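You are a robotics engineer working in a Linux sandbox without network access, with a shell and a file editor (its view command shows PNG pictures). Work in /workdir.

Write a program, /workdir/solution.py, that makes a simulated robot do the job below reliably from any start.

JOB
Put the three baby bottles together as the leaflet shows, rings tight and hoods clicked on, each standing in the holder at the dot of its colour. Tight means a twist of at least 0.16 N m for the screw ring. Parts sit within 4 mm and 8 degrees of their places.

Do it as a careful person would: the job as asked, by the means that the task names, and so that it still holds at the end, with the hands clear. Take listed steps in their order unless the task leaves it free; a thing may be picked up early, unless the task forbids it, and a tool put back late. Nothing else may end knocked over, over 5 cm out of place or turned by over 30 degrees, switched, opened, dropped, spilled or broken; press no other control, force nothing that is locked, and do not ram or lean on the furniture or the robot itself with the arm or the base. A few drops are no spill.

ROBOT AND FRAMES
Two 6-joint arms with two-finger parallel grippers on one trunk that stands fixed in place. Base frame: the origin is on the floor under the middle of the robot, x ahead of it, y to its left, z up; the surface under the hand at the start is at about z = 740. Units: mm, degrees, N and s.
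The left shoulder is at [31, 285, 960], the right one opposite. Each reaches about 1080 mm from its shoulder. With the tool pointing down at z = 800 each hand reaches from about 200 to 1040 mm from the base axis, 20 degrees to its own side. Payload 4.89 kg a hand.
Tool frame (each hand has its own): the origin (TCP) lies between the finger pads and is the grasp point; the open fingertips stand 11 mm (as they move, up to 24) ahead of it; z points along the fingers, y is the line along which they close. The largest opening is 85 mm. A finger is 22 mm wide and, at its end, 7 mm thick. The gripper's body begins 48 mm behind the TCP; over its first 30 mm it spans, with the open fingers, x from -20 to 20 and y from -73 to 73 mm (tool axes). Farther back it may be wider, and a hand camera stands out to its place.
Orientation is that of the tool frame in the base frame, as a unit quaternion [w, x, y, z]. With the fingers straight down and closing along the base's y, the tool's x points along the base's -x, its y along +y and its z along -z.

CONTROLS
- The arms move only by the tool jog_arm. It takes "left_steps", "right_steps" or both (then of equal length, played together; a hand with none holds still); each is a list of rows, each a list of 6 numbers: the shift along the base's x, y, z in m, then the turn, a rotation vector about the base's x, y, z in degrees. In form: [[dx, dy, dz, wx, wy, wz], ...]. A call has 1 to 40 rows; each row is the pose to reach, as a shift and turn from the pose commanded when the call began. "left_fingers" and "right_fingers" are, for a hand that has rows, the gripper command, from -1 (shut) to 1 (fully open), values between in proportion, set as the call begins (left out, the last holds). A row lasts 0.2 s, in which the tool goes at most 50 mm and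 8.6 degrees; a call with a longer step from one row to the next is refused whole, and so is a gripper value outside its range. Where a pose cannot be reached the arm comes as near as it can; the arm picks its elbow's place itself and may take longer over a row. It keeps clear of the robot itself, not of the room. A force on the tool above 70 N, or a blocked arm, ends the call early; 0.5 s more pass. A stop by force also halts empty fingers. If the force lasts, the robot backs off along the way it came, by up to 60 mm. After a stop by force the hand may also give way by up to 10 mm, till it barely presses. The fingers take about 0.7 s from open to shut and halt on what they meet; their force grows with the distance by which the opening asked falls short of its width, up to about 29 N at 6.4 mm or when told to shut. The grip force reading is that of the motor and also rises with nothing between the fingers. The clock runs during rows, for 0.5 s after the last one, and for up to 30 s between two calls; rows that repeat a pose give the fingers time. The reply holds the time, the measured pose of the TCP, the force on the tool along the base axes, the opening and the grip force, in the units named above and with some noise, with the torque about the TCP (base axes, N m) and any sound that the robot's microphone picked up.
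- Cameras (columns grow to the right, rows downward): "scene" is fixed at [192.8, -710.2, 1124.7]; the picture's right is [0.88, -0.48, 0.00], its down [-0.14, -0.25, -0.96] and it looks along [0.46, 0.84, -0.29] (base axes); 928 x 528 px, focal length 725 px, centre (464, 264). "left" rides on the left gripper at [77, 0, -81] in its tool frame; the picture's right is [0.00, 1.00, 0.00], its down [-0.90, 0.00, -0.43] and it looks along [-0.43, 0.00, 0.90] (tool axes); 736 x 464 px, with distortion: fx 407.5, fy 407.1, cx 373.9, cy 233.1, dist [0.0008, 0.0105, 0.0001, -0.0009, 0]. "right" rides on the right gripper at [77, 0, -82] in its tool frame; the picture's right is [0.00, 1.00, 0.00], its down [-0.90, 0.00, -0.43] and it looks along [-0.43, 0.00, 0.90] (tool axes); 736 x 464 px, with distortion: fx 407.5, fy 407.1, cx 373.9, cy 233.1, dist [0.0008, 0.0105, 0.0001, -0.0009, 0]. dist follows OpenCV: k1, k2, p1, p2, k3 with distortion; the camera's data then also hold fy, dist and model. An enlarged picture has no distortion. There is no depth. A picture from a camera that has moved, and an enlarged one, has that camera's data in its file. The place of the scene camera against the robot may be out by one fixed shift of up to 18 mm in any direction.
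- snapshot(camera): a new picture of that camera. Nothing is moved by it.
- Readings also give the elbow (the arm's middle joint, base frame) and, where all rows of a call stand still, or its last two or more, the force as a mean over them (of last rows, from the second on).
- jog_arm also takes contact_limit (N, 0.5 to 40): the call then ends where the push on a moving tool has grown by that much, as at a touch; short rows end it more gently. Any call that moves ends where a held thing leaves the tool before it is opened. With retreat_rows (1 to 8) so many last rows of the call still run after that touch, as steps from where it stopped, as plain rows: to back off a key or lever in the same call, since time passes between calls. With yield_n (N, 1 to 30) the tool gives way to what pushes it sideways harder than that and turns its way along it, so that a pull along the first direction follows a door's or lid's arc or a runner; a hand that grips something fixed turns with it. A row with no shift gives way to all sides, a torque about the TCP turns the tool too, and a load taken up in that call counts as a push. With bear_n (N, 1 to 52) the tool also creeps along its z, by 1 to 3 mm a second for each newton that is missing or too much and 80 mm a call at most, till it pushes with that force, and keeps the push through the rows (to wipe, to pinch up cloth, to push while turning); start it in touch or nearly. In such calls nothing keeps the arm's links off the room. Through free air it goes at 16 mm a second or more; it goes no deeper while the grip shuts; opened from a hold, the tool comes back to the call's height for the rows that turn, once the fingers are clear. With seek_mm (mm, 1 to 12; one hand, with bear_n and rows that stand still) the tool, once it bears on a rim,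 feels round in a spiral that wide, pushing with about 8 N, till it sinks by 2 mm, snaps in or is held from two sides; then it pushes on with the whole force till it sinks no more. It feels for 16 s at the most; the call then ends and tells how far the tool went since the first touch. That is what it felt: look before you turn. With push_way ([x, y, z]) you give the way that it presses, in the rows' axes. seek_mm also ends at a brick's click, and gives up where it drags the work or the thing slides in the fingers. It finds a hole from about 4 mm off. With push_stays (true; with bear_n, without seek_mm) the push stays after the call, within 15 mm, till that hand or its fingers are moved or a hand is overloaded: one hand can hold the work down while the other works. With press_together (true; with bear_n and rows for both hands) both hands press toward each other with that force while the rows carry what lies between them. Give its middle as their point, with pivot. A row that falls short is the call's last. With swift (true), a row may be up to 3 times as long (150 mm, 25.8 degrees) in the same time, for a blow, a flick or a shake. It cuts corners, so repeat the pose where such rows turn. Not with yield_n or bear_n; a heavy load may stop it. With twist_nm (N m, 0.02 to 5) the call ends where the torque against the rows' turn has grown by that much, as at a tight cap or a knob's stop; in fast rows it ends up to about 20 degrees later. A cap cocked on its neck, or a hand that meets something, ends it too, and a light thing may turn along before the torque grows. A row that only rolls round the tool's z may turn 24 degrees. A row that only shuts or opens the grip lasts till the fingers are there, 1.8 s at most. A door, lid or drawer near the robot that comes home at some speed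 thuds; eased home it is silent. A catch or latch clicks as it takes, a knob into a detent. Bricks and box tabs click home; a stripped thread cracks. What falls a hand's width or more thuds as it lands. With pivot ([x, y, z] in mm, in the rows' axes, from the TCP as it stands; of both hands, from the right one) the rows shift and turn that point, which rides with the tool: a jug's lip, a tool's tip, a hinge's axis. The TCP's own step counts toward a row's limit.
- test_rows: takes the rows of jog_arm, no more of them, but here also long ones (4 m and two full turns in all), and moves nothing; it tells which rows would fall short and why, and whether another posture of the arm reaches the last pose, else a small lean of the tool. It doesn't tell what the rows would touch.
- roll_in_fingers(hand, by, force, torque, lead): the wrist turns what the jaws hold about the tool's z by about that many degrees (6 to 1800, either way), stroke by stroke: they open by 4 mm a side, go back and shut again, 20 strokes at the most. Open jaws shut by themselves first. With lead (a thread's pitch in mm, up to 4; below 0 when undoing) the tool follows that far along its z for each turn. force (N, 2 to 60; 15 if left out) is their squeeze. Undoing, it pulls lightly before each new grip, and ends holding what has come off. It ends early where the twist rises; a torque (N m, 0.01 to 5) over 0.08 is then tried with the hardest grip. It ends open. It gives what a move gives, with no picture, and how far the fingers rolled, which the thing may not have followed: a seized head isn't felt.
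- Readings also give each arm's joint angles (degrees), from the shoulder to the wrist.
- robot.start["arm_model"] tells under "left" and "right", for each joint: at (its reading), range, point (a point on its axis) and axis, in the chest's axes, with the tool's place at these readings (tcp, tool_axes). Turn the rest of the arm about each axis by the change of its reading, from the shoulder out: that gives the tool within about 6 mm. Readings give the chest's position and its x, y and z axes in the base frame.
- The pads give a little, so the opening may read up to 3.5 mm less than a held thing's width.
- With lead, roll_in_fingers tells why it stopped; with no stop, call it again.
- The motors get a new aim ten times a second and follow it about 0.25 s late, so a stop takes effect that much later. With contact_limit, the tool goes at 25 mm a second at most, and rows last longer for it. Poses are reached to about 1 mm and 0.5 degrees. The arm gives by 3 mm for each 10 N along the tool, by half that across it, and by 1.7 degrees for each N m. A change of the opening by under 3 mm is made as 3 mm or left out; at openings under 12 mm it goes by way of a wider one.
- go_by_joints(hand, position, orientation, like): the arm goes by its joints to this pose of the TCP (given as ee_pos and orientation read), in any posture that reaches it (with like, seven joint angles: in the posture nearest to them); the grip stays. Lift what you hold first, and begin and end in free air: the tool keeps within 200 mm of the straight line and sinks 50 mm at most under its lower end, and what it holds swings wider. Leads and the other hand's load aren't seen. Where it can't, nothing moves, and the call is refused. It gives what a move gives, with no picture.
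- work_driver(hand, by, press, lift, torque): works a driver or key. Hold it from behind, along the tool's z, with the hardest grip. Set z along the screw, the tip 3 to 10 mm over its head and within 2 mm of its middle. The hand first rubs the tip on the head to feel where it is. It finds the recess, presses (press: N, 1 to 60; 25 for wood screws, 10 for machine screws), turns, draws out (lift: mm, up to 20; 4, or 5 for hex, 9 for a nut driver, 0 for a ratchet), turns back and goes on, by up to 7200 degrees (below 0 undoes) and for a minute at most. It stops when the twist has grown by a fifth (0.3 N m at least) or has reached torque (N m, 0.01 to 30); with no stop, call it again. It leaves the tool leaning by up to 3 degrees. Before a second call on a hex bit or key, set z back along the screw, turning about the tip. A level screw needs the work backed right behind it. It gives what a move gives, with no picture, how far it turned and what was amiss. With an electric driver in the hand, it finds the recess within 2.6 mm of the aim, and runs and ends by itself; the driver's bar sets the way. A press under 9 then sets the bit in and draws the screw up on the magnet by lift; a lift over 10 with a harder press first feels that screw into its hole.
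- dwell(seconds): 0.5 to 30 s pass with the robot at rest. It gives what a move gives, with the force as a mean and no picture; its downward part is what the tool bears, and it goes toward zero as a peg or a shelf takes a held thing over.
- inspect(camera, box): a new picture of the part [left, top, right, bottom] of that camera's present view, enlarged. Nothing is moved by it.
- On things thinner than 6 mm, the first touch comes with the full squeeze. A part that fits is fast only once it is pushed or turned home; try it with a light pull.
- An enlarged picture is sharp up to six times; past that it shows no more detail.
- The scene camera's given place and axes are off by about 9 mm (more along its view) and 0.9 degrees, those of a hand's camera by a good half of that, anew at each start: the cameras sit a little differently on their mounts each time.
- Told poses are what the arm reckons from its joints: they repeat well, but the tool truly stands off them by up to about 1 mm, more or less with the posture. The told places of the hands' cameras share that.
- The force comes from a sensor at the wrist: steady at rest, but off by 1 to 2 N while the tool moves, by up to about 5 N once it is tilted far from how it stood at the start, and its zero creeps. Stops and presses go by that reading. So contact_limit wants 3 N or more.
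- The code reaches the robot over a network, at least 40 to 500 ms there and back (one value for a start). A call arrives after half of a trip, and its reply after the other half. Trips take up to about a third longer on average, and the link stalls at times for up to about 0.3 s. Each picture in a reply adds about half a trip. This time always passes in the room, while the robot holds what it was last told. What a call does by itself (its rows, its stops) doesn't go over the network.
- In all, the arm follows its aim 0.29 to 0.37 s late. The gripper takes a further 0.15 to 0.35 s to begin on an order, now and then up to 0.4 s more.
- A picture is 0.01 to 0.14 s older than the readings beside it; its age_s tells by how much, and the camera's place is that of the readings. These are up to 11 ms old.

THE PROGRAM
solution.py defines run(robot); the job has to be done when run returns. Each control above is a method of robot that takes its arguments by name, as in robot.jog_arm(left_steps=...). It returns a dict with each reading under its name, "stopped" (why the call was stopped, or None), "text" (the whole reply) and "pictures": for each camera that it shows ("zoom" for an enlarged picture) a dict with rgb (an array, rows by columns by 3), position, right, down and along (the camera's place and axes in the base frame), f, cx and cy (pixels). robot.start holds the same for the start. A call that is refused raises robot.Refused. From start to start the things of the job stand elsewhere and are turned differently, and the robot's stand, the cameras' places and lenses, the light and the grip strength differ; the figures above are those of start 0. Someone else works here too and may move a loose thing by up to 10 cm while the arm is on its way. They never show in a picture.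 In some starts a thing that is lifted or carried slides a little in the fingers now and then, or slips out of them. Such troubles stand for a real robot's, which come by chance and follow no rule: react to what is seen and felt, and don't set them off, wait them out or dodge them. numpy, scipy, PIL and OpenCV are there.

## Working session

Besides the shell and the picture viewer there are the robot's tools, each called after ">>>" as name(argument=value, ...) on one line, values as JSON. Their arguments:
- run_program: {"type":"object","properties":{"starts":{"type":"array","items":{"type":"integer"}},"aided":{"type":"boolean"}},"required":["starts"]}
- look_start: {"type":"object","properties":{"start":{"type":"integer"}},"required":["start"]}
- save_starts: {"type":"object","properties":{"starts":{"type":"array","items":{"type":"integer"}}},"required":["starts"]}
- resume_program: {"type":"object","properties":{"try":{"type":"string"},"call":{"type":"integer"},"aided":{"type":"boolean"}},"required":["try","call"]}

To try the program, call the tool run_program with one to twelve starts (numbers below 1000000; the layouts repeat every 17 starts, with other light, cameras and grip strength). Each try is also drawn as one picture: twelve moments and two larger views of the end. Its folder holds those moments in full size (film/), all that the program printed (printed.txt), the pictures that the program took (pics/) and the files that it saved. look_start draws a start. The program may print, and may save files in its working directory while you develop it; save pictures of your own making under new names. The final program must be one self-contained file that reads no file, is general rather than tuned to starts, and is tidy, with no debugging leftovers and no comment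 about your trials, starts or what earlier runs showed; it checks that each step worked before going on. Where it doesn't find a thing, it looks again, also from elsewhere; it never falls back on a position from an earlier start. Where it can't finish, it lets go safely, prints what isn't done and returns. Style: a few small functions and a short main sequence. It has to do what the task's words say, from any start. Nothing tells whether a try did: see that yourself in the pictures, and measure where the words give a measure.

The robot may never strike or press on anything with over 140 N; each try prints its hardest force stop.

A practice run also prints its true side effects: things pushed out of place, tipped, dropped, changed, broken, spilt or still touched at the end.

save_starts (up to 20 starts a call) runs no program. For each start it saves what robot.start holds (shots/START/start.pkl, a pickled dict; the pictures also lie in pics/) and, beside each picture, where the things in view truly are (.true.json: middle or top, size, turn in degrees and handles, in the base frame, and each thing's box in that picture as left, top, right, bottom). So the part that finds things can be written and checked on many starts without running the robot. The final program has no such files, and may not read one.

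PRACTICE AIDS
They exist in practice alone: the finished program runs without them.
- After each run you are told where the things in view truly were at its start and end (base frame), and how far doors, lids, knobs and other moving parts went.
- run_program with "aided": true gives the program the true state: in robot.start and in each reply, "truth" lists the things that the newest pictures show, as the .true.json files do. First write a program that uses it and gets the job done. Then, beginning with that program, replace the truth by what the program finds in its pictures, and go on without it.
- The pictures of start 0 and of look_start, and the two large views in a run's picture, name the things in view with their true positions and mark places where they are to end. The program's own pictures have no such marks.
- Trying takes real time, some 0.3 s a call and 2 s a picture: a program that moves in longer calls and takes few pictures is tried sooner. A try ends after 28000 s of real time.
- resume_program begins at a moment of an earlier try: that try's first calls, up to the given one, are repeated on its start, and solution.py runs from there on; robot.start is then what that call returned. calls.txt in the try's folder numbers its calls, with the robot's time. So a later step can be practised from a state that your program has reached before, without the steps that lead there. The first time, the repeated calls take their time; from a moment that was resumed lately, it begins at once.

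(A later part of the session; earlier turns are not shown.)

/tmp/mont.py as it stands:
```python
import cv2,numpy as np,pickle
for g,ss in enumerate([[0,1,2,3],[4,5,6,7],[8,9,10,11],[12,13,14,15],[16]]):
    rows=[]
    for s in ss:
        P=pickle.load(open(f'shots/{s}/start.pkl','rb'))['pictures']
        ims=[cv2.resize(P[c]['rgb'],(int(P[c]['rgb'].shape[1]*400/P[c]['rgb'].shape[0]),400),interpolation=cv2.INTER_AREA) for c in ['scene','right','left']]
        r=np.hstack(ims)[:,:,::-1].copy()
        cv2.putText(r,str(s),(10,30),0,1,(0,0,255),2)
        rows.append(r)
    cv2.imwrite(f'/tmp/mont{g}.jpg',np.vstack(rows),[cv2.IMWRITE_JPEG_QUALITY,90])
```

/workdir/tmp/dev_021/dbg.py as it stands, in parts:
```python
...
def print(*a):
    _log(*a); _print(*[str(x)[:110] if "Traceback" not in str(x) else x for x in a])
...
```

>>> run_program(starts=[136,139,140,147,152,137,141,146], aided=true)

```text
start 136: the program ran to its end; ended at 2340 s after 1215 calls; force stops 0; side effects: none; picture: runs/022_start136/film.png
truly, at the start (base frame, mm): bottle holder middle [626.0, 90.0, 767.0], turned -90.0 degrees; baby bottle middle [770.0, -86.0, 805.0], turned -132.0 degrees; vent insert middle [756.0, 453.0, 750.0], turned -101.0 degrees; bottle teat middle [479.0, -213.0, 764.0], turned 156.0 degrees; baby bottle middle [902.0, 424.0, 766.0], turned -90.0 degrees; vent insert middle [477.0, 364.0, 755.0], turned -49.0 degrees; bottle teat middle [524.0, -3.0, 768.0], turned -111.0 degrees; baby bottle middle [783.0, -192.0, 805.0], turned -153.0 degrees; vent insert middle [523.0, 183.0, 760.0], turned 25.0 degrees; bottle teat middle [710.0, -273.0, 764.0], turned -101.0 degrees; screw ring middle [672.0, 305.0, 759.0], turned -52.0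 degrees; bottle hood middle [663.0, -91.0, 772.0], turned 25.0 degrees; screw ring middle [595.0, -195.0, 759.0], turned 28.0 degrees; bottle hood middle [745.0, 290.0, 772.0], turned -90.0 degrees; screw ring middle [652.0, 394.0, 759.0], turned -104.0 degrees; bottle hood middle [755.0, 170.0, 772.0], turned 81.0 degrees
truly, at the end (base frame, mm): bottle holder middle [627.0, 88.0, 767.0], turned -90.0 degrees; baby bottle middle [637.0, 175.0, 811.0], turned -130.0 degrees; bottle teat middle [637.0, 88.0, 886.0], turned 167.0 degrees; baby bottle middle [637.0, 87.0, 811.0], turned -62.0 degrees; baby bottle middle [636.0, 1.0, 811.0], turned -159.0 degrees; bottle teat middle [637.0, 1.0, 886.0], turned -16.0 degrees; screw ring middle [637.0, 175.0, 865.0], turned 135.0 degrees; bottle hood middle [637.0, 175.0, 888.0], turned -36.0 degrees; screw ring middle [637.0, 87.0, 870.0], turned 16.0 degrees; bottle hood middle [745.0, 290.0, 772.0], turned -90.0 degrees; screw ring middle [636.0, 1.0, 865.0], turned 66.0 degrees; bottle hood middle [636.0, 1.0, 888.0], turned 125.0 degrees; cross handle middle [515.0, 695.0, 748.0], turned -70.0 degrees; enamel tray middle [515.0, -705.0, 754.0], turned -90.0 degrees; valve shroud middle [600.0, 685.0, 757.0], turned -90.0 degrees
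The teal bottle, at its bottle: the right arm was stopped in row 3 (right hand): the held thing left the tool;
The yellow bottle, at its bottle: DROPPED yellow bottle; looking again.
The yellow bottle, at its bottle: DROPPED yellow bottle; looking again.
The yellow bottle, at its ring: DROPPED yellow ring; looking again.
The yellow bottle, at its ring: the yellow ring is not where it was; looking again.
The yellow bottle, at its ring: the yellow ring is not where it was; looking again.
The yellow bottle, at its ring: the yellow ring is not where it was; looking again.
The yellow bottle, at its ring: the yellow ring is not where it was; looking again.
The yellow bottle, at its ring: the yellow ring is not where it was; looking again.
The yellow bottle, at its ring: the yellow ring is not where it was; looking again.
Not done: ring (yellow), hood (yellow)

start 139: the program ran to its end; ended at 2208 s after 1168 calls; force stops 0; side effects: none; picture: runs/022_start139/film.png
truly, at the start (base frame, mm): bottle holder middle [728.0, 109.0, 767.0], turned 13.0 degrees; baby bottle middle [835.0, -62.0, 805.0], turned 4.0 degrees; vent insert middle [585.0, 312.0, 760.0], turned 119.0 degrees; bottle teat middle [641.0, -9.0, 768.0], turned 60.0 degrees; baby bottle middle [953.0, 471.0, 766.0], turned 99.0 degrees; vent insert middle [549.0, 169.0, 760.0], turned 132.0 degrees; bottle teat middle [649.0, -80.0, 768.0], turned 172.0 degrees; baby bottle middle [836.0, -171.0, 805.0], turned -62.0 degrees; vent insert middle [778.0, 441.0, 760.0], turned 45.0 degrees; bottle teat middle [564.0, -21.0, 768.0], turned 164.0 degrees; screw ring middle [676.0, 295.0, 759.0], turned -3.0 degrees; bottle hood middle [729.0, -84.0, 772.0], turned -114.0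 degrees; screw ring middle [679.0, -202.0, 759.0], turned -166.0 degrees; bottle hood middle [828.0, 325.0, 772.0], turned 39.0 degrees; screw ring middle [672.0, 451.0, 759.0], turned -159.0 degrees; bottle hood middle [775.0, 230.0, 772.0], turned 92.0 degrees
truly, at the end (base frame, mm): bottle holder middle [733.0, 113.0, 767.0], turned 13.0 degrees; baby bottle middle [647.0, 101.0, 811.0], turned 91.0 degrees; baby bottle middle [731.0, 122.0, 811.0], turned -146.0 degrees; baby bottle middle [815.0, 142.0, 811.0], turned 54.0 degrees; bottle teat middle [815.0, 141.0, 886.0], turned -69.0 degrees; screw ring middle [647.0, 101.0, 865.0], turned -74.0 degrees; bottle hood middle [647.0, 101.0, 888.0], turned -32.0 degrees; screw ring middle [731.0, 122.0, 865.0], turned 109.0 degrees; bottle hood middle [731.0, 122.0, 888.0], turned 148.0 degrees; screw ring middle [815.0, 142.0, 865.0], turned 115.0 degrees; bottle hood middle [815.0, 142.0, 888.0], turned -152.0 degrees; enamel tray middle [565.0, -655.0, 754.0], turned -90.0 degrees
The yellow bottle, at its bottle: the left arm was stopped in row 3 (left hand): the held thing left the tool;
The yellow bottle, at its bottle: the left arm was stopped in row 3 (left hand): the held thing left the tool;
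The yellow bottle, at its vent: the fingers missed the vent; looking again.
The yellow bottle, at its vent: DROPPED vent; looking again.
The teal bottle, at its teat: DROPPED teat; looking again.
The yellow bottle, at its teat: DROPPED teat; looking again.
The pink bottle, at its teat: DROPPED teat; looking again.
The teal bottle, at its ring: DROPPED teal ring; looking again.
All three bottles are put together.

start 140: the program ran to its end; ended at 2242 s after 1299 calls; force stops 0; side effects: none; picture: runs/022_start140/film.png
truly, at the start (base frame, mm): bottle holder middle [718.0, 74.0, 767.0], turned 2.0 degrees; baby bottle middle [823.0, -44.0, 805.0], turned -135.0 degrees; vent insert middle [702.0, 504.0, 750.0], turned -150.0 degrees; bottle teat middle [584.0, -130.0, 768.0], turned 125.0 degrees; baby bottle middle [814.0, 457.0, 805.0], turned 108.0 degrees; vent insert middle [590.0, 502.0, 755.0], turned 69.0 degrees; bottle teat middle [550.0, -202.0, 768.0], turned -171.0 degrees; baby bottle middle [818.0, -196.0, 805.0], turned -40.0 degrees; vent insert middle [592.0, 208.0, 760.0], turned -3.0 degrees; bottle teat middle [726.0, -136.0, 768.0], turned -77.0 degrees; screw ring middle [736.0, 325.0, 759.0], turned 151.0 degrees; bottle hood middle [695.0, -60.0, 772.0], turned -90.0 degrees; screw ring middle [688.0, -223.0, 756.0], turned 79.0 degrees; bottle hood middle [824.0, 322.0, 772.0], turned 148.0 degrees; screw ring middle [695.0, 430.0, 759.0], turned -90.0 degrees; bottle hood middle [827.0, 205.0, 772.0], turned 178.0 degrees
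truly, at the end (base frame, mm): bottle holder middle [721.0, 75.0, 767.0], turned 2.0 degrees; baby bottle middle [635.0, 82.0, 811.0], turned -60.0 degrees; baby bottle middle [722.0, 84.0, 811.0], turned -176.0 degrees; bottle teat middle [807.0, 89.0, 886.0], turned -34.0 degrees; baby bottle middle [807.0, 88.0, 811.0], turned 79.0 degrees; screw ring middle [635.0, 82.0, 865.0], turned 69.0 degrees; bottle hood middle [635.0, 82.0, 888.0], turned -13.0 degrees; screw ring middle [722.0, 84.0, 865.0], turned 86.0 degrees; bottle hood middle [722.0, 84.0, 888.0], turned -122.0 degrees; screw ring middle [807.0, 88.0, 865.0], turned 177.0 degrees; bottle hood middle [807.0, 88.0, 888.0], turned -90.0 degrees; enamel tray middle [565.0, -655.0, 754.0], turned -90.0 degrees
The teal bottle, at its vent: DROPPED vent; looking again.
The pink bottle, at its vent: DROPPED vent; looking again.
The yellow bottle, at its teat: DROPPED teat; looking again.
The pink bottle, at its teat: DROPPED teat; looking again.
The pink bottle, at its teat: DROPPED teat; looking again.
The pink bottle, at its ring: the pink ring would not go onto its seat; looking again.
All three bottles are put together.

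start 147: the program ran to its end; ended at 1980 s after 1137 calls; force stops 0; side effects: none; picture: runs/022_start147/film.png
truly, at the start (base frame, mm): bottle holder middle [714.0, 71.0, 767.0], turned -174.0 degrees; baby bottle middle [772.0, -64.0, 805.0], turned -64.0 degrees; vent insert middle [568.0, 191.0, 760.0], turned -69.0 degrees; bottle teat middle [864.0, -186.0, 763.0], turned 142.0 degrees; baby bottle middle [831.0, 430.0, 805.0], turned -94.0 degrees; vent insert middle [528.0, 393.0, 755.0], turned -65.0 degrees; bottle teat middle [541.0, 60.0, 768.0], turned 175.0 degrees; baby bottle middle [740.0, -205.0, 805.0], turned 64.0 degrees; vent insert middle [670.0, 230.0, 760.0], turned -65.0 degrees; bottle teat middle [565.0, -152.0, 768.0], turned 100.0 degrees; screw ring middle [695.0, 300.0, 759.0], turned -91.0 degrees; bottle hood middle [675.0, -39.0, 772.0], turned -56.0 degrees; screw ring middle [659.0, -217.0, 757.0], turned 74.0 degrees; bottle hood middle [795.0, 340.0, 772.0], turned -90.0 degrees; screw ring middle [716.0, 443.0, 759.0], turned -22.0 degrees; bottle hood middle [840.0, 262.0, 772.0], turned -104.0 degrees
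truly, at the end (base frame, mm): bottle holder middle [726.0, 144.0, 767.0], turned -167.0 degrees; baby bottle middle [812.0, 155.0, 811.0], turned -178.0 degrees; bottle teat middle [644.0, 114.0, 886.0], turned 89.0 degrees; baby bottle middle [728.0, 135.0, 811.0], turned 171.0 degrees; baby bottle middle [644.0, 115.0, 811.0], turned -13.0 degrees; screw ring middle [812.0, 155.0, 865.0], turned 11.0 degrees; bottle hood middle [812.0, 155.0, 888.0], turned -100.0 degrees; screw ring middle [728.0, 135.0, 865.0], turned -61.0 degrees; bottle hood middle [728.0, 135.0, 888.0], turned -164.0 degrees; screw ring middle [644.0, 115.0, 865.0], turned 70.0 degrees; bottle hood middle [644.0, 115.0, 888.0], turned -122.0 degrees; enamel tray middle [565.0, -655.0, 754.0], turned -90.0 degrees
The teal bottle, at its bottle: the holder is not where it was; looking again.
The pink bottle, at its vent: DROPPED vent; looking again.
The pink bottle, at its vent: DROPPED vent; looking again.
The teal bottle, at its ring: DROPPED teal ring; looking again.
The yellow bottle, at its ring: DROPPED yellow ring; looking again.
All three bottles are put together.

start 152: the program ran to its end; ended at 2684 s after 1699 calls; force stops 0; side effects: baby bottle1 was dropped, not set down; baby bottle2 was dropped, not set down; baby bottle0 was dropped, not set down; picture: runs/022_start152/film.png
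truly, at the start (base frame, mm): bottle holder middle [626.0, 90.0, 767.0], turned -90.0 degrees; baby bottle middle [773.0, -86.0, 805.0], turned 60.0 degrees; vent insert middle [491.0, 357.0, 760.0], turned -101.0 degrees; bottle teat middle [523.0, 93.0, 768.0], turned -12.0 degrees; baby bottle middle [893.0, 442.0, 766.0], turned -99.0 degrees; vent insert middle [475.0, 278.0, 750.0], turned 107.0 degrees; bottle teat middle [526.0, -19.0, 768.0], turned 45.0 degrees; baby bottle middle [795.0, -201.0, 805.0], turned -70.0 degrees; vent insert middle [543.0, 153.0, 760.0], turned 14.0 degrees; bottle teat middle [520.0, -247.0, 768.0], turned 136.0 degrees; screw ring middle [645.0, 290.0, 759.0], turned -90.0 degrees; bottle hood middle [660.0, -86.0, 772.0], turned -65.0 degrees; screw ring middle [612.0, -222.0, 759.0], turned -22.0 degrees; bottle hood middle [786.0, 318.0, 772.0], turned 51.0 degrees; screw ring middle [671.0, 419.0, 759.0], turned 103.0 degrees; bottle hood middle [722.0, 215.0, 772.0], turned 100.0 degrees
truly, at the end (base frame, mm): bottle holder middle [627.0, 89.0, 767.0], turned -90.0 degrees; baby bottle middle [637.0, 175.0, 811.0], turned 43.0 degrees; vent insert middle [491.0, 357.0, 760.0], turned -101.0 degrees; bottle teat middle [638.0, 2.0, 886.0], turned 15.0 degrees; baby bottle middle [637.0, 2.0, 811.0], turned -1.0 degrees; bottle teat middle [520.0, -247.0, 768.0], turned 135.0 degrees; screw ring middle [637.0, 175.0, 865.0], turned 96.0 degrees; bottle hood middle [637.0, 175.0, 888.0], turned -128.0 degrees; screw ring middle [612.0, -222.0, 759.0], turned -22.0 degrees; bottle hood middle [786.0, 318.0, 772.0], turned 51.0 degrees; screw ring middle [637.0, 2.0, 865.0], turned -99.0 degrees; bottle hood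 middle [637.0, 2.0, 888.0], turned 32.0 degrees; cross handle middle [515.0, 695.0, 748.0], turned -70.0 degrees; enamel tray middle [515.0, -705.0, 754.0], turned -90.0 degrees; valve shroud middle [600.0, 685.0, 757.0], turned -90.0 degrees
The teal bottle, at its bottle: the right arm was stopped in row 2 (right hand): the held thing left the tool;
The yellow bottle, at its bottle: DROPPED yellow bottle; looking again.
The yellow bottle, at its bottle: no yellow bottle is to be seen; looking again.
The yellow bottle, at its bottle: no yellow bottle is to be seen; looking again.
The yellow bottle, at its bottle: no yellow bottle is to be seen; looking again.
The yellow bottle, at its bottle: no yellow bottle is to be seen; looking again.
The yellow bottle, at its bottle: the yellow bottle is not where it was; looking again.
The yellow bottle, at its bottle: no yellow bottle is to be seen; looking again.
The yellow bottle, at its bottle: no yellow bottle is to be seen; looking again.
The yellow bottle, at its bottle: no yellow bottle is to be seen; looking again.
The pink bottle, at its bottle: the right arm was stopped in row 2 (right hand): the held thing left the tool;
The pink bottle, at its bottle: DROPPED pink bottle; looking again.
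The pink bottle, at its bottle: DROPPED pink bottle; looking again.
The teal bottle, at its vent: DROPPED vent; looking again.
The teal bottle, at its teat: DROPPED teat; looking again.
The pink bottle, at its hood: the left arm was stopped in row 2 (left hand): the held thing left the tool; the
Not done: bottle (yellow), vent (yellow), teat (yellow), ring (yellow), hood (yellow)

start 137: the program ran to its end; ended at 1986 s after 1229 calls; force stops 0; side effects: none; picture: runs/022_start137/film.png
truly, at the start (base frame, mm): bottle holder middle [619.0, 34.0, 767.0], turned -89.0 degrees; baby bottle middle [782.0, -92.0, 805.0], turned -80.0 degrees; vent insert middle [530.0, 132.0, 760.0], turned 101.0 degrees; bottle teat middle [486.0, -110.0, 768.0], turned -88.0 degrees; baby bottle middle [763.0, 346.0, 805.0], turned -69.0 degrees; vent insert middle [549.0, 368.0, 760.0], turned -73.0 degrees; bottle teat middle [504.0, 19.0, 768.0], turned 55.0 degrees; baby bottle middle [895.0, -226.0, 765.0], turned 93.0 degrees; vent insert middle [529.0, -55.0, 760.0], turned 82.0 degrees; bottle teat middle [477.0, -251.0, 764.0], turned 71.0 degrees; screw ring middle [626.0, 256.0, 759.0], turned 84.0 degrees; bottle hood middle [622.0, -153.0, 772.0], turned -69.0 degrees; screw ring middle [673.0, -319.0, 758.0], turned -86.0 degrees; bottle hood middle [766.0, 220.0, 772.0], turned 26.0 degrees; screw ring middle [634.0, 364.0, 759.0], turned 41.0 degrees; bottle hood middle [769.0, 93.0, 772.0], turned -8.0 degrees
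truly, at the end (base frame, mm): bottle holder middle [620.0, 37.0, 767.0], turned -89.0 degrees; baby bottle middle [629.0, 123.0, 811.0], turned -94.0 degrees; baby bottle middle [630.0, 38.0, 811.0], turned -69.0 degrees; bottle teat middle [628.0, 124.0, 886.0], turned 88.0 degrees; baby bottle middle [632.0, -48.0, 811.0], turned 76.0 degrees; bottle teat middle [632.0, -47.0, 886.0], turned 60.0 degrees; screw ring middle [629.0, 123.0, 870.0], turned 88.0 degrees; bottle hood middle [622.0, -152.0, 772.0], turned -69.0 degrees; screw ring middle [630.0, 38.0, 865.0], turned 95.0 degrees; bottle hood middle [630.0, 38.0, 888.0], turned -14.0 degrees; screw ring middle [632.0, -48.0, 865.0], turned -145.0 degrees; bottle hood middle [632.0, -48.0, 888.0], turned 12.0 degrees; enamel tray middle [515.0, -755.0, 754.0], turned -90.0 degrees
The yellow bottle, at its teat: DROPPED teat; looking again.
The pink bottle, at its teat: DROPPED teat; looking again.
The teal bottle, at its ring: DROPPED teal ring; looking again.
The teal bottle, at its ring: the teal ring is not where it was; looking again.
The teal bottle, at its ring: the teal ring is not where it was; looking again.
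The teal bottle, at its ring: the teal ring is not where it was; looking again.
The teal bottle, at its ring: the teal ring is not where it was; looking again.
The teal bottle, at its ring: the teal ring is not where it was; looking again.
The teal bottle, at its ring: the teal ring is not where it was; looking again.
The teal bottle, at its ring: the teal ring is not where it was; looking again.
The teal bottle, at its ring: the teal ring is not where it was; looking again.
The yellow bottle, at its ring: the fingers missed the yellow ring; looking again.
The yellow bottle, at its hood: DROPPED yellow hood; looking again.
Not done: ring (teal), hood (teal)

start 141: the program ran to its end; ended at 2401 s after 1387 calls; force stops 1, the hardest at 82 N; side effects: none; picture: runs/022_start141/film.png
truly, at the start (base frame, mm): bottle holder middle [676.0, 140.0, 767.0], turned -90.0 degrees; baby bottle middle [784.0, -38.0, 805.0], turned 14.0 degrees; vent insert middle [561.0, 239.0, 760.0], turned 162.0 degrees; bottle teat middle [597.0, 1.0, 768.0], turned -86.0 degrees; baby bottle middle [944.0, 378.0, 766.0], turned 92.0 degrees; vent insert middle [528.0, 455.0, 755.0], turned 11.0 degrees; bottle teat middle [616.0, -150.0, 768.0], turned -128.0 degrees; baby bottle middle [772.0, -182.0, 805.0], turned 87.0 degrees; vent insert middle [563.0, 326.0, 760.0], turned -177.0 degrees; bottle teat middle [568.0, -221.0, 764.0], turned -7.0 degrees; screw ring middle [687.0, 350.0, 759.0], turned -169.0 degrees; bottle hood middle [695.0, -60.0, 772.0], turned -90.0 degrees; screw ring middle [660.0, -217.0, 757.0], turned 6.0 degrees; bottle hood middle [805.0, 369.0, 772.0], turned -91.0 degrees; screw ring middle [676.0, 482.0, 759.0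], turned -9.0 degrees; bottle hood middle [835.0, 230.0, 772.0], turned -123.0 degrees
truly, at the end (base frame, mm): bottle holder middle [665.0, 53.0, 767.0], turned -100.0 degrees; baby bottle middle [689.0, 136.0, 811.0], turned 34.0 degrees; baby bottle middle [675.0, 52.0, 811.0], turned -139.0 degrees; baby bottle middle [660.0, -34.0, 811.0], turned 55.0 degrees; bottle teat middle [660.0, -34.0, 886.0], turned 64.0 degrees; screw ring middle [689.0, 136.0, 865.0], turned 12.0 degrees; bottle hood middle [689.0, 136.0, 888.0], turned 23.0 degrees; screw ring middle [675.0, 52.0, 865.0], turned -84.0 degrees; bottle hood middle [675.0, 52.0, 888.0], turned -101.0 degrees; screw ring middle [660.0, -34.0, 865.0], turned 154.0 degrees; bottle hood middle [660.0, -34.0, 888.0], turned -133.0 degrees; enamel tray middle [565.0, -655.0, 754.0], turned -90.0 degrees
The pink bottle, at its bottle: DROPPED pink bottle; looking again.
The teal bottle, at its vent: DROPPED vent; looking again.
The yellow bottle, at its vent: DROPPED vent; looking again.
The yellow bottle, at its vent: DROPPED vent; looking again.
The pink bottle, at its vent: DROPPED vent; looking again.
The yellow bottle, at its ring: the yellow ring found nothing to rest on; looking again.
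All three bottles are put together.

start 146: the program ran to its end; ended at 1606 s after 872 calls; force stops 0; side effects: none; picture: runs/022_start146/film.png
truly, at the start (base frame, mm): bottle holder middle [729.0, 75.0, 767.0], turned -87.0 degrees; baby bottle middle [856.0, -43.0, 805.0], turned -73.0 degrees; vent insert middle [662.0, 387.0, 760.0], turned 40.0 degrees; bottle teat middle [588.0, -114.0, 764.0], turned -102.0 degrees; baby bottle middle [841.0, 427.0, 805.0], turned -71.0 degrees; vent insert middle [646.0, 59.0, 760.0], turned 59.0 degrees; bottle teat middle [650.0, -32.0, 768.0], turned -6.0 degrees; baby bottle middle [882.0, -172.0, 805.0], turned 171.0 degrees; vent insert middle [624.0, 282.0, 760.0], turned -154.0 degrees; bottle teat middle [698.0, -272.0, 768.0], turned 108.0 degrees; screw ring middle [739.0, 276.0, 759.0], turned -87.0 degrees; bottle hood middle [749.0, -94.0, 772.0], turned -2.0 degrees; screw ring middle [776.0, -256.0, 759.0], turned -37.0 degrees; bottle hood middle [820.0, 257.0, 772.0], turned -178.0 degrees; screw ring middle [747.0, 422.0, 759.0], turned -60.0 degrees; bottle hood middle [835.0, 173.0, 772.0], turned -23.0 degrees
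truly, at the end (base frame, mm): bottle holder middle [730.0, 74.0, 767.0], turned -87.0 degrees; baby bottle middle [736.0, 160.0, 811.0], turned -43.0 degrees; baby bottle middle [740.0, 74.0, 811.0], turned -81.0 degrees; baby bottle middle [744.0, -11.0, 811.0], turned 157.0 degrees; bottle teat middle [744.0, -11.0, 886.0], turned 109.0 degrees; screw ring middle [736.0, 160.0, 865.0], turned 112.0 degrees; bottle hood middle [736.0, 160.0, 888.0], turned 47.0 degrees; screw ring middle [740.0, 74.0, 865.0], turned 140.0 degrees; bottle hood middle [740.0, 74.0, 888.0], turned -175.0 degrees; screw ring middle [744.0, -11.0, 865.0], turned 112.0 degrees; bottle hood middle [744.0, -11.0, 888.0], turned 13.0 degrees; enamel tray middle [615.0, -705.0, 754.0], turned -90.0 degrees
The yellow bottle, at its bottle: DROPPED yellow bottle; looking again.
The yellow bottle, at its teat: DROPPED teat; looking again.
All three bottles are put together.
```

```bash
cd /workdir; L=runs/022_start152/log.txt; grep -n "left the tool\|DROP \|heard\|<.* bottle.*\]>$" $L | grep -v "!!\|looking again\|examine\|lower_" | head -40 | cut -c1-210
```

```text
19:  71   89.1      <pink bottle [ 794.8 -202.1  752.1] t1 s0.93 [err [-1.1 -0.7  2. ] true tilt 0]>
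23:  71   89.1      <teal bottle [772.4 -86.8 752.2] t1 s0.72 [err [-1.9 -0.8  2.2] true tilt 0]>
24:  71   89.1      <yellow bottle [836.3 449.1 768.4] t90 s0.93 [err [-2.6 -2.6  2.2] true tilt 90]>
39: 121  171.9     * stopped in row 2 (right hand): the held thing left the tool; the commanded pose is now the measured one [] [773.1 -86.3 963.6] F [ 0.4 -0.2 -0.6]
57: 150  206.1      <pink bottle [ 795.  -202.3  751.9] t1 s0.94 [err [-0.5 -0.7  1.9] true tilt 0]>
61: 150  206.1      <teal bottle [772.8 -88.3 751.7] t1 s0.73 [err [-0.2 -1.7  1.7] true tilt 0]>
62: 150  206.1      <yellow bottle [836.7 449.6 768.5] t90 s0.93 [err [-2.2 -2.1  2. ] true tilt 90]>
91: 194  297.4   put_down left <left h38 lean-90 op70 m11 tilt0> <yellow bottle [557.1 504.1 765.7] t90 s0.00 [err [-297.   101.   -94.3] true tilt 90]>
92: 196  301.3    DROP yellow bottle [694.3 497.9 914.2]
93: 197  302.5      *  ['heard: thud'] [584.3 530.9 914.3] F [-0.1 -0.5 -0.1]
117: 260  390.1      <pink bottle [ 794.7 -202.3  751.9] t1 s0.94 [err [-0.7 -0.7  1.9] true tilt 0]>
145: 320  477.4      <pink bottle [ 795.  -202.1  751.8] t1 s0.94 [err [-0.5 -0.7  1.7] true tilt 0]>
173: 380  566.9      <pink bottle [ 795.  -202.2  751.7] t1 s0.94 [err [-0.5 -0.6  1.7] true tilt 0]>
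201: 440  656.3      <pink bottle [ 794.7 -202.2  751.8] t1 s0.94 [err [-0.7 -0.7  1.8] true tilt 0]>
229: 500  745.7      <pink bottle [ 795.  -202.1  752. ] t1 s0.94 [err [-0.8 -0.7  2. ] true tilt 0]>
233: 500  745.7      <yellow bottle [ 613.3 -222.5  759.3] t33 s0.43 [err [-211.3  -16.1    0.4] true tilt 0]>
261: 566  849.1      <pink bottle [ 794.5 -202.5  751.4] t1 s0.95 [err [-0.6 -0.8  1.4] true tilt 0]>
289: 626  932.0      <pink bottle [ 794.7 -202.2  751.7] t1 s0.94 [err [-0.6 -0.6  1.7] true tilt 0]>
317: 686 1015.3      <pink bottle [ 794.8 -202.4  751.6] t1 s0.94 [err [-0.6 -0.9  1.6] true tilt 0]>
345: 746 1097.1      <pink bottle [ 795.2 -202.1  751.6] t1 s0.94 [err [-0.3 -0.6  1.6] true tilt 0]>
359: 762 1128.5     * stopped in row 2 (right hand): the held thing left the tool; the commanded pose is now the measured one ['heard: thud'] [ 795.6 -202.1  963.7] F [-0.6 -0.7  0. ]
385: 823 1220.7      <pink bottle [ 828.6 -225.4  765.1] t89 s0.96 [err [ 1.6 -1.  -0.2] true tilt 90]>
399: 838 1253.0    DROP pink bottle [ 865.1 -225.1  832.5]
400: 839 1254.5      *  ['heard: thud'] [ 865.7 -225.4  871. ] F [-0.5 -0.5 -0.1]
427: 904 1346.0      <pink bottle [ 828.6 -227.3  765.1] t89 s0.96 [err [ 1.6 -1.1 -0.3] true tilt 90]>
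442: 919 1379.3   put_down right <right h38 lean-90 op70 m12 tilt0> <pink bottle [ 641.  -357.   765.8] t90 s0.00 [err [-186.  -130.   -95.2] true tilt 90]>
456: 944 1424.4   put_down right <right h108 lean-65 op50 m1 tilt65> <pink bottle [756. -37. 750.] t0 s0.00 [err [ 120. -213.   -6.] true tilt 0]>
470: 974 1476.2    DROP pink bottle [637.1   3.4 938.3]
516:1069 1624.1    DROP vent [637.2 175.6 961.1]
608:1249 1907.8    DROP teat [636.9 176.  976.7]
754:1544 2427.1      *  ['heard: snap'] [638.3 175.  933.6] F [-1.5 -1.3 28.6]
764:1567 2468.1     * stopped in row 2 (left hand): the held thing left the tool; the commanded pose is now the measured one [] [722.8 214.8 906.3] F [ 0.3  0.2 -0.1]
818:1694 2675.2      *  ['heard: snap'] [638.2   1.1 932.7] F [-1.1  0.5 27.4]
```

View /workdir/runs/022_start152/film.png

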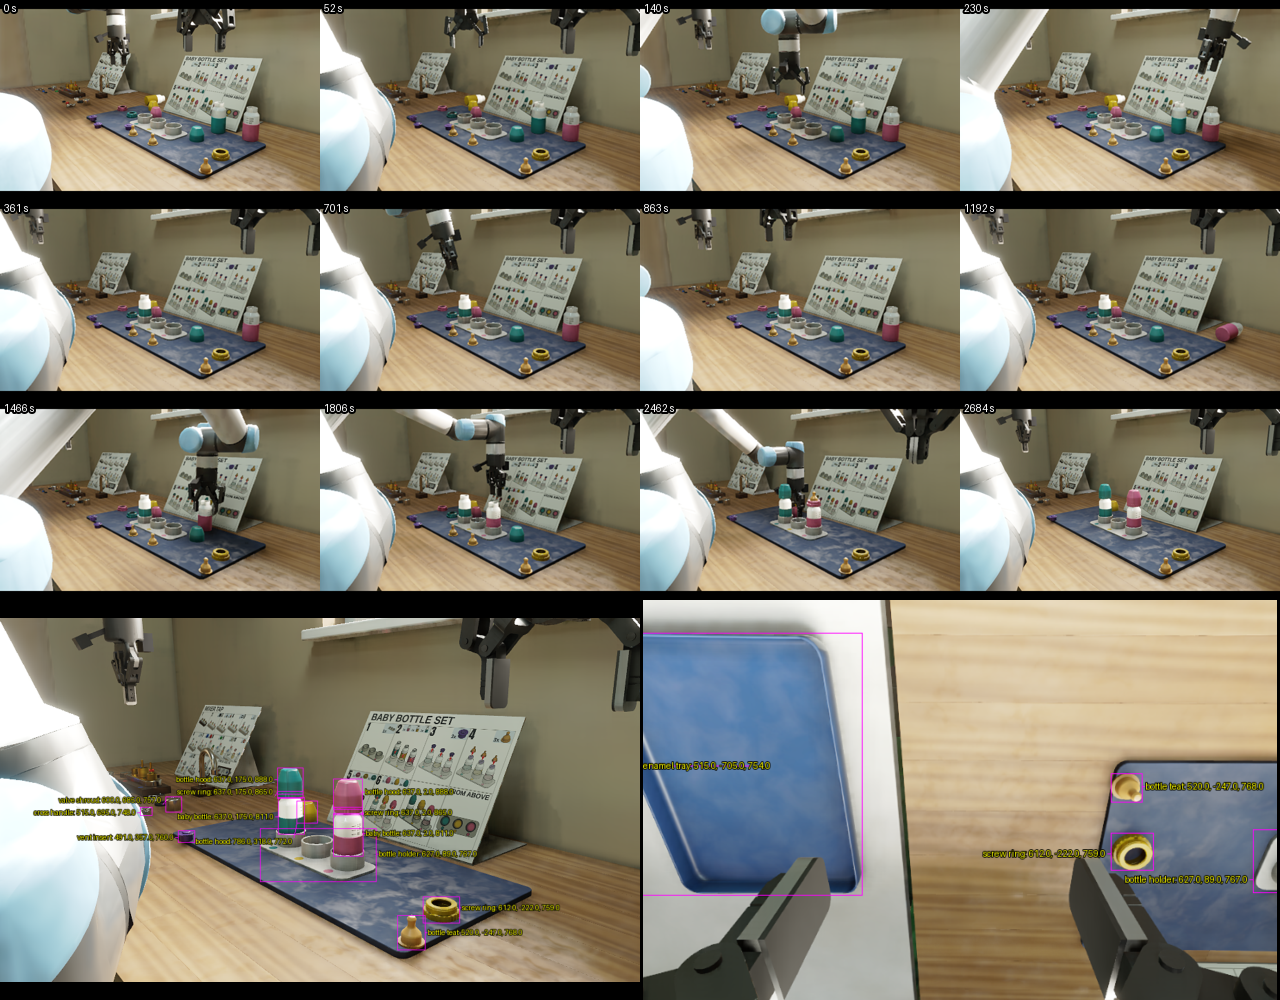

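```bash
cd /workdir; L=runs/022_start152/log.txt; sed -n '36,40p;64,82p' $L | cut -c1-190; echo ...; sed -n '505,520p;600,612p' $L | cut -c1-170; cat runs/022_start152/printed.txt | tail -3 | cut -c1-300; ls runs/022_start152 | grep -v fit_
```

```text
 117  165.8      approach right [773.4 -86.5 833.5] short None off [0.1 0.2 0. ] F [0.  0.3 0.2]
 118  167.9      fingers right 0 -> 47.7 37.6 F [-0.1  0.4  0. ]
 120  170.6   = take right 
 121  171.9     * stopped in row 2 (right hand): the held thing left the tool; the commanded pose is now the measured one [] [773.1 -86.3 963.6] F [ 0.4 -0.2 -0.6]
 121  171.9   !! do_step the right arm was stopped in row 2 (right hand): the held thing left the tool; the commanded pose is now the measured one
 150  206.1  do_step  bottle teal
 150  206.1   examine  <teal bottle [772.8 -88.3 751.7] t1 s0.73 [err [-0.2 -1.7  1.7] true tilt 0]>
 158  230.0      study <teal bottle [773.1 -87.9 751.5] t1 s0.85 [err [ 0.5 -1.4  1.5] true tilt 0]> snug 0.60
 158  230.0   = examine <teal bottle [772.5 -88.4 750. ] t0 s0.85 [err [ 0.5 -1.4  0. ] true tilt 0]> 
 158  230.0   take  <teal bottle [772.5 -88.4 750. ] t0 s0.85 [err [ 0.5 -1.4  0. ] true tilt 0]> <right h74 lean0 op66 m12 tilt0>
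 161  235.4      seen <teal bottle [772.8 -88.3 750. ] t0 s0.77 [err [ 0.8 -1.3  0. ] true tilt 0]> snug 0.45 shift [0.3 0.1 0. ] 
 164  242.8      approach right [772.8 -88.3 833.5] short None off [ 0.3 -0.1  0.2] F [ 0.   0.2 -0.1]
 165  244.9      fingers right 0 -> 47.7 36.9 F [-0.3  0.2  2.6]
 167  247.6   = take right 
 171  252.4       H[636.1  89.5 756. ] -0.10
 171  252.4   lower_rigid right <teal bottle [636.3 175.5 756. ] t0 s0.00 [err [  -0.7   -0.5 -149. ] true tilt 1]>
 173  258.8      * stopped in row 17 (right hand): the force on the tool changed by as much as was asked; the commanded pose now  [] [636.3 175.8 839.8] F [ 0.6 -0.3  0. ]
 173  258.8      approach right [636.3 175.5 839.8] short -0.00 off [ 0.   0.3 -0. ] F [ 0.6 -0.3  0. ]
 177  262.7     seen <teal bottle [635.9 175.8 756. ] t0 s0.87 [err [-0.1 -0.2  0. ] true tilt 0]> snug 0.73 shift [-0.4  0.3  0. ] 
 177  262.7  do_step  bottle yellow
 177  262.7   examine  <yellow bottle [836.7 449.6 768.5] t90 s0.93 [err [-2.2 -2.1  2. ] true tilt 90]>
 185  278.7      study <yellow bottle [839.  449.9 766.4] t90 s0.96 [err [ 0.3 -1.1  0.5] true tilt 90]> snug 0.57
 185  278.7   = examine <yellow bottle [839.  449.9 766.4] t90 s0.96 [err [ 0.3 -1.1  0.5] true tilt 90]> 
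 185  278.7   plan_move  <yellow bottle [839.  449.9 766.4] t90 s0.96 [err [ 0.3 -1.1  0.5] true tilt 90]> 
...
1047 1587.6   examine  <vent [543.8 152.8 751.3] t3 s1.00 [err [ 0.3 -0.1  1.3] true tilt 0]>
1055 1602.6      study <vent [542.6 152.7 751.2] t2 s0.99 [err [-0.1 -0.3  1.2] true tilt 0]> snug 0.63
1055 1602.6   = examine <vent [542.9 152.7 750. ] t0 s0.99 [err [-0.1 -0.3  0. ] true tilt 0]> 
1055 1602.6   take  <vent [542.9 152.7 750. ] t0 s0.99 [err [-0.1 -0.3  0. ] true tilt 0]> <left h15 lean0 op52 m12 tilt0>
1058 1608.9      seen <vent [543.2 152.6 750. ] t0 s1.00 [err [ 0.2 -0.4  0. ] true tilt 0]> snug 0.73 shift [ 0.4 -0.1  0. ] 
1061 1615.1      approach left [543.2 152.6 780.5] short None off [ 0.4 -0.2 -0.5] F [0.5 0.2 0.4]
1062 1616.6      fingers left 0 -> 33.7 37.5 F [0.8 0.3 0.5]
1064 1619.3   = take left 
1068 1622.9       H[635.8  89.8 756. ] -0.29
1068 1622.9     seen <teal bottle [635.6 176.  756. ] t0 s0.87 [err [-0.4  0.   0. ] true tilt 0]> snug 0.72 shift [-0.7  0.3  0. ] 
1068 1622.9   lower_rigid left <vent [635.6 176.  852. ] t0 s0.00 [err [ -1.4   0.  -96. ] true tilt 0]>
1069 1624.1    DROP vent [637.2 175.6 961.1]
1071 1627.3    !! lower_rigid DROPPED vent
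1071 1627.3   !! do_step DROPPED vent
1071 1627.3  The teal bottle, at its vent: DROPPED vent; looking again.
1071 1627.3  clear_hands 
1235 1887.5   take  <teat [523.1  92.8 750. ] t0 s0.83 [err [ 0.1 -0.2  0. ] true tilt 0]> <left h8 lean0 op43 m9 tilt0>
1238 1890.8      seen <teat [523.5  93.  750. ] t0 s0.86 [err [0.5 0.  0. ] true tilt 0]> snug 0.73 shift [0.3 0.2 0. ] 
1241 1897.8      approach left [523.5  93.  779.2] short None off [ 0.  -0.3 -0.2] F [0.1 0.2 0.1]
1242 1899.9      fingers left 0 -> 17.8 37.6 F [ 0.2 -0.1  0.3]
1244 1902.6   = take left 
1248 1906.6       H[635.9  89.8 756. ] -0.28
1248 1906.6     seen <vent [636.4 175.9 852. ] t0 s1.00 [err [ 0.4 -0.1  0. ] true tilt 0]> snug 0.58 shift [0.1 0.1 0. ] 
1248 1906.6   lower_soft left <teat [636.4 175.9 868. ] t0 s0.00 [err [  0.4  -1.1 -95. ] true tilt 1]>
1249 1907.8    DROP teat [636.9 176.  976.7]
1251 1910.5    !! lower_soft DROPPED teat
1251 1910.5   !! do_step DROPPED teat
1251 1910.5  The teal bottle, at its teat: DROPPED teat; looking again.
1251 1910.5  clear_hands 
The teal bottle, at its teat: DROPPED teat; looking again.
The pink bottle, at its hood: the left arm was stopped in row 2 (left hand): the held thing left the tool; the
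Not done: bottle (yellow), vent (yellow), teat (yellow), ring (yellow), hood (yellow)
calls.txt
film
film.png
log.txt
pics
printed.txt
solution.py
```

```bash
cd /workdir; python3 dev/t_sum.py 022_start152 | tail -22 | cut -c1-260; grep -c thud runs/02[12]_start*/log.txt | tr '\n' ' '; for s in 136 141 146 139; do grep -h "DROP .*bottle\|thud\|  \* .*left the tool" runs/022_start$s/log.txt | cut -c1-30,95-200 | sed "s/^/$s /"; grep -h "DROP .*bottle" runs/022_start$s/log.txt; done
```

```text
   ##  762 1128.5  The pink bottle, at its bottle: the right arm was stopped in row 2 (right hand): the held thing left the tool; the commanded pose is now  S(t87/0 .14/.13) 
 823 bottle pink   S(t90/90 .97/.58) MOVE b(.97/.60 e0.6,-0.6 d0.1) g51.4 THUD 
   ##  840 1256.1  The pink bottle, at its bottle: DROPPED pink bottle; looking again. S(t87/0 .14/.12) 
 904 bottle pink   S(t90/90 .98/.58) MOVE b(.97/.60 e0.8,-0.6 d0.2) g51.4 T0.9 S(t89/90 .96/.54) MOVE b(.88/.51 e1.3,-0.2 d0.5) g32.9 T1.9 S(t1/0 .81/.56) b(.82/.52 e-0.1,-1.2 d0.1) g47.4 
   ##  976 1479.0  The pink bottle, at its bottle: DROPPED pink bottle; looking again. S(t90/0 .13/.10) S(t0/0 .77/.54) 
1047 bottle pink   
1047 vent teal     S(t2/0 .99/.63) v(1/.73 e0.2,-0.4 d0.4) g33.7 b(.87/.72 e-0.4,0. d0.8) 
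   ## 1071 1627.3  The teal bottle, at its vent: DROPPED vent; looking again. S(t25/25 .94/.75) S(t90/0 .13/.10) 
1142 vent teal     S(t28/25 .91/.60) MOVE v(1/.77 e0.4,-1. d0.4) g33.7 T2.1 S(t2/0 .99/.57) S(t2/0 .99/.55) v(1/.68 e0.4,-0.7 d0.4) g33.7 b(.86/.69 e-0.8,-0. d1.0) T5.1 v(1/.87 e0.3,0.3 d1.1) 
1199 vent pink     S(t3/0 .90/.58) v(1/.81 e0.2,-0.3 d0.3) g33.7 b(.86/.57 e-1.,0.1 d0.9) T5.3 v(1/.83 e-0.,-0.6 d2.0) 
1227 teat teal     S(t0/0 .83/.76) t(.86/.73 e0.5,0. d0.4) g17.8 v(1/.58 e0.4,-0.1 d0.1) 
   ## 1251 1910.5  The teal bottle, at its teat: DROPPED teat; looking again. S(t0/0 .87/.78) S(t88/0 .12/.09) 
1322 teat teal     
1322 teat pink     S(t0/0 .83/.73) t(.82/.84 e0.8,-0.5 d0.4) g16.6 v(1/.48 e1.1,-1.5 d2.1) t(.72/.69 e1.3,-0.1 d0.4) 
1350 ring teal     S(t0/0 .87/.71) r(.90/.73 e0.7,-0.4 d0.6) t(.76/.57 e1.4,-0. d0.3) T-0.4 r(.83/.65 e0.7,-0.7 d0.8) b(1/.84 e0.4,-1. d0.8) g50.3 r(.96/.51 e0.7,-0.3 d1.0) r r r r r r80/0.26 r2/0.28 
1429 ring pink     S(t1/0 .96/.61) r(.98/.68 e0.7,-0.2 d0.6) t(.79/.67 e1.6,-0.5 d2.8) T4.0 r(.95/.56 e0.5,-0.3 d2.3) b(.94/.66 e0.1,-0.6 d0.9) g51.1 r(.97/.57 e-0.2,0.1 d1.1) r r r r r r81/0.27 r2/0.29 
1508 hood teal     S(t0/0 1/.89) h(1/.87 e0.5,-0.3 d0.4) g45.5 r(.94/.51 e-0.2,-1.3 d1.0) h(.96/.68 e0.3,-0.7 d0.6) g0.0 T-0.5 SNAP 
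1547 hood pink     S(t1/0 1/.92) h(1/.94 e0.4,-0.5 d0.3) g45.5 
   ## 1567 2468.1  The pink bottle, at its hood: the left arm was stopped in row 2 (left hand): the held thing left the tool; the commanded pose is now the  S(t87/0 .08/.11) 
1630 hood pink     S(t109/109 .98/.90) MOVE h(.98/.82 e0.2,0.6 d0.7) g45.5 T-0.3 S(t1/0 1/.84) h(1/.94 e0.4,-0.7 d0.1) g45.5 r(.97/.53 e0.,-0.1 d0.8) T1.9 h(.97/.73 e0.,-0.6 d0.5) g0.0 T-1.2 SNAP 
   ## 1699 2683.8  Not done: bottle (yellow), vent (yellow), teat (yellow), ring (yellow), hood (yellow) 
   ## 1699 2683.8  END cpu 253
runs/021_start103/log.txt:0 runs/021_start104/log.txt:0 runs/021_start112/log.txt:0 runs/021_start116/log.txt:0 runs/021_start117/log.txt:1 runs/021_start124/log.txt:0 runs/021_start125/log.txt:0 runs/021_start126/log.txt:1 runs/021_start127/log.txt:0 runs/021_start128/log.txt:0 runs/021_start131/log.txt:0 runs/021_start132/log.txt:0 runs/022_start136/log.txt:1 runs/022_start137/log.txt:1 runs/022_start139/log.txt:3 runs/022_start140/log.txt:3 runs/022_start141/log.txt:4 runs/022_start146/log.txt:2 runs/022_start147/log.txt:3 runs/022_start152/log.txt:3 136  120  207.9      * stopped in pose is now the measured one [] [768.6 -87.2 928.5] F [ 0.1 -0.6 -0.5]
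136  251  474.4    DROP yellow bot
136  305  570.9    DROP yellow bot
136  306  573.0      *  ['heard: t
 251  474.4    DROP yellow bottle [555.2 300.1 853.4]
 305  570.9    DROP yellow bottle [635.4  89.4 988.4]
141  228  379.4   DROP pink bottle
141  229  380.7     *  ['heard: th
141  314  515.5     *  ['heard: th
141  387  630.6     *  ['heard: th
141  884 1490.9       *  ['heard: 
 228  379.4   DROP pink bottle [ 748.3 -116.   971.1]
146  178  300.5   DROP yellow bott
146  179  302.1     *  ['heard: th
146  422  743.7     *  ['heard: th
 178  300.5   DROP yellow bottle [840.9 426.3 928.9]
139  201  372.5      * stopped in ose is now the measured one [] [626.7 215.9 928.5] F [ 0.  -0.5  0. ]
139  249  454.0      * stopped in ose is now the measured one [] [627.  223.2 929. ] F [-0.1 -0.6 -0.2]
139  467  860.7      *  ['heard: t
139  549 1009.6     *  ['heard: th
139  628 1151.1      *  ['heard: t
```

```bash
cd /workdir; L=runs/022_start136/log.txt; n=$(grep -n "DROP yellow ring" $L | cut -d: -f1); sed -n "$n,$((n+42))p" $L | cut -c1-170; L=runs/022_start137/log.txt; n=$(grep -n "DROP teal ring" $L | cut -d: -f1); sed -n "$n,$((n+26))p" $L | grep -v hood | cut -c1-170
```

```text
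 782 1554.8    DROP yellow ring [637.7  87.1 947.9]
 784 1558.5    !! lower_rigid DROPPED yellow ring
 784 1558.5   !! do_step DROPPED yellow ring
 784 1558.5  The yellow bottle, at its ring: DROPPED yellow ring; looking again.
 784 1558.5  clear_hands 
 789 1569.1  survey 
 817 1607.8   check_bottle  teal True
 817 1607.8   check_bottle  yellow True
 817 1607.8   check_bottle  pink True
 817 1607.8  H[635.9  88.5 756. ] 0.18 [[627.0, 89.0, 767.0]] leaflet [828. 110. 740.]
 817 1607.8      <pink hood [755.8 168.6 752. ] t2 s0.96 [err [ 0.1 -1.1  2.5] true tilt 0]>
 817 1607.8      <pink ring [651.5 392.2 750.5] t3 s0.99 [err [-0.1 -1.5  0.5] true tilt 0]>
 817 1607.8      <teal hood [662.5 -91.9 750.6] t0 s1.00 [err [-0.5 -1.1  1.1] true tilt 0]>
 817 1607.8      <yellow hood [743.8 286.  753. ] t5 s0.98 [err [-1.6 -2.2  3.4] true tilt 0]>
 817 1607.8      <yellow ring [601.   82.7 775.6] t104 s0.46 [err [-33.3   2.  -96.5] true tilt 0]>
 817 1607.8  built {'teal': ['bottle', 'vent', 'teat', 'ring'], 'yellow': ['bottle', 'vent', 'teat'], 'pink': ['bottle', 'vent', 'teat']}
 817 1607.8  do_step  ring yellow
 817 1607.8   examine  <yellow ring [601.   82.7 775.6] t104 s0.46 [err [-33.3   2.  -96.5] true tilt 0]>
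 823 1621.1      study <yellow ring [605.5  78.8 765.3] t105 s0.34 [err [ -29.    -1.9 -107. ] true tilt 0]> snug 0.12
 823 1621.1    !! examine the yellow ring is not where it was
 823 1621.1   !! do_step the yellow ring is not where it was
 823 1621.1  The yellow bottle, at its ring: the yellow ring is not where it was; looking again.
 823 1621.1  clear_hands 
 825 1628.9  survey 
 851 1664.5   check_bottle  teal True
 851 1664.5   check_bottle  yellow True
 851 1664.5   check_bottle  pink True
 851 1664.5  H[635.9  88.5 756. ] 0.16 [[627.0, 89.0, 767.0]] leaflet [828. 110. 740.]
 851 1664.5      <pink hood [755.5 168.7 751.6] t1 s0.96 [err [ 0.2 -1.   2.1] true tilt 0]>
 851 1664.5      <pink ring [651.3 392.1 750.8] t3 s0.99 [err [-0.4 -1.6  0.8] true tilt 0]>
 851 1664.5      <teal hood [662.3 -91.7 750.8] t1 s1.00 [err [-0.6 -1.   1.3] true tilt 0]>
 851 1664.5      <yellow hood [743.3 285.8 752.9] t5 s0.98 [err [-1.7 -2.1  3.3] true tilt 0]>
 851 1664.5      <yellow ring [600.6  80.5 776. ] t97 s0.51 [err [-33.9   0.1 -95. ] true tilt 0]>
 851 1664.5  built {'teal': ['bottle', 'vent', 'teat', 'ring'], 'yellow': ['bottle', 'vent', 'teat'], 'pink': ['bottle', 'vent', 'teat']}
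 851 1664.5  do_step  ring yellow
 851 1664.5   examine  <yellow ring [600.6  80.5 776. ] t97 s0.51 [err [-33.9   0.1 -95. ] true tilt 0]>
 857 1678.8      study <yellow ring [605.   82.7 769.7] t84 s0.26 [err [-32.5   2.6 -99.3] true tilt 0]> snug 0.13
 857 1678.8    !! examine the yellow ring is not where it was
 857 1678.8   !! do_step the yellow ring is not where it was
 857 1678.8  The yellow bottle, at its ring: the yellow ring is not where it was; looking again.
 857 1678.8  clear_hands 
 859 1686.4  survey 
 885 1722.5   check_bottle  teal True
 541  886.8    DROP teal ring [628.4 120.9 979.1]
 543  889.9    !! lower_rigid DROPPED teal ring
 543  889.9   !! do_step DROPPED teal ring
 543  889.9  The teal bottle, at its ring: DROPPED teal ring; looking again.
 543  889.9  clear_hands 
 548  898.1  survey 
 576  929.4   check_bottle  teal True
 576  929.4   check_bottle  yellow True
 576  929.4   check_bottle  pink True
 576  929.4  H[629.9  35.6 756. ] 0.92 [[620.0, 35.0, 767.0]] leaflet [835.  70. 740.]
 576  929.4      <pink ring [632.2 364.6 750.4] t3 s1.00 [err [-1.5  0.9  0.4] true tilt 0]>
 576  929.4      <yellow ring [ 674.  -314.8  749.8] t26 s1.00 [err [ 1.1  0.3 -0.1] true tilt 23]>
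 576  929.4      <teal ring [596.9 114.3 768.8] t81 s0.47 [err [-30.7   2.2 -99.8] true tilt 0]>
 576  929.4  built {'teal': ['bottle', 'vent', 'teat'], 'yellow': ['bottle', 'vent', 'teat'], 'pink': ['bottle', 'vent', 'teat']}
 576  929.4  do_step  ring teal
 576  929.4   examine  <teal ring [596.9 114.3 768.8] t81 s0.47 [err [-30.7   2.2 -99.8] true tilt 0]>
 582  941.1      study <teal ring [596.5 112.9 767.6] t76 s0.38 [err [ -31.4    0.6 -100.3] true tilt 0]> snug 0.15
 582  941.1    !! examine the teal ring is not where it was
 582  941.1   !! do_step the teal ring is not where it was
 582  941.1  The teal bottle, at its ring: the teal ring is not where it was; looking again.
 582  941.1  clear_hands 
 584  948.2  survey 
 610  976.7   check_bottle  teal True
 610  976.7   check_bottle  yellow True
```

```bash
cd /workdir; cat dev/mont.py | head -20; ls runs/022_start152/pics | grep png | awk -F_ '$1>=200 && $1<=262' | tr '\n' ' '; python3 - <<'E'
import re,glob
sc=[]
for f in sorted(glob.glob('runs/0[12][912]_start*/log.txt')):
    for l in open(f):
        m=re.match(r' *\d+ +[\d.]+ +<(.*?) \[.*\] t(\d+) s([\d.]+) \[err \[(.*?)\]',l)
        if m and float(m[3])<0.68:
            e=max(abs(float(x)) for x in m[4].split()); sc.append((float(m[3]),m[1].split()[-1],int(e)))
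print(sorted(set(sc)))
E
```

```text
import sys,cv2,numpy as np
out,cols,w=sys.argv[1],int(sys.argv[2]),int(sys.argv[3])
ims=[]
for f in sys.argv[4:]:
    i=cv2.imread(f); i=cv2.resize(i,(w,int(w*0.63)),interpolation=cv2.INTER_AREA)
    cv2.putText(i,f.split('/')[-1][:-4],(5,20),0,.6,(0,0,255),2); ims.append(i)
while len(ims)%cols: ims.append(ims[0]*0)
cv2.imwrite(out,np.vstack([np.hstack(ims[i:i+cols]) for i in range(0,len(ims),cols)]),[cv2.IMWRITE_JPEG_QUALITY,88])
200_right.png 207_zoom.png 213_zoom.png 216_zoom.png 219_zoom.png 237_right.png 240_right.png 243_right.png 247_right.png 253_left.png 256_left.png 259_left.png [(0.43, 'bottle', 211), (0.43, 'ring', 106), (0.46, 'ring', 96), (0.46, 'ring', 97), (0.46, 'ring', 100), (0.47, 'ring', 96), (0.47, 'ring', 98), (0.47, 'ring', 99), (0.48, 'ring', 96), (0.48, 'ring', 99), (0.51, 'ring', 95), (0.6, 'vent', 3), (0.6, 'vent', 4), (0.62, 'bottle', 2), (0.63, 'bottle', 2), (0.63, 'teat', 6), (0.63, 'vent', 2), (0.64, 'bottle', 3), (0.65, 'bottle', 1), (0.65, 'bottle', 2), (0.65, 'bottle', 3), (0.66, 'bottle', 0), (0.66, 'bottle', 1), (0.66, 'bottle', 2), (0.67, 'bottle', 2)]
```

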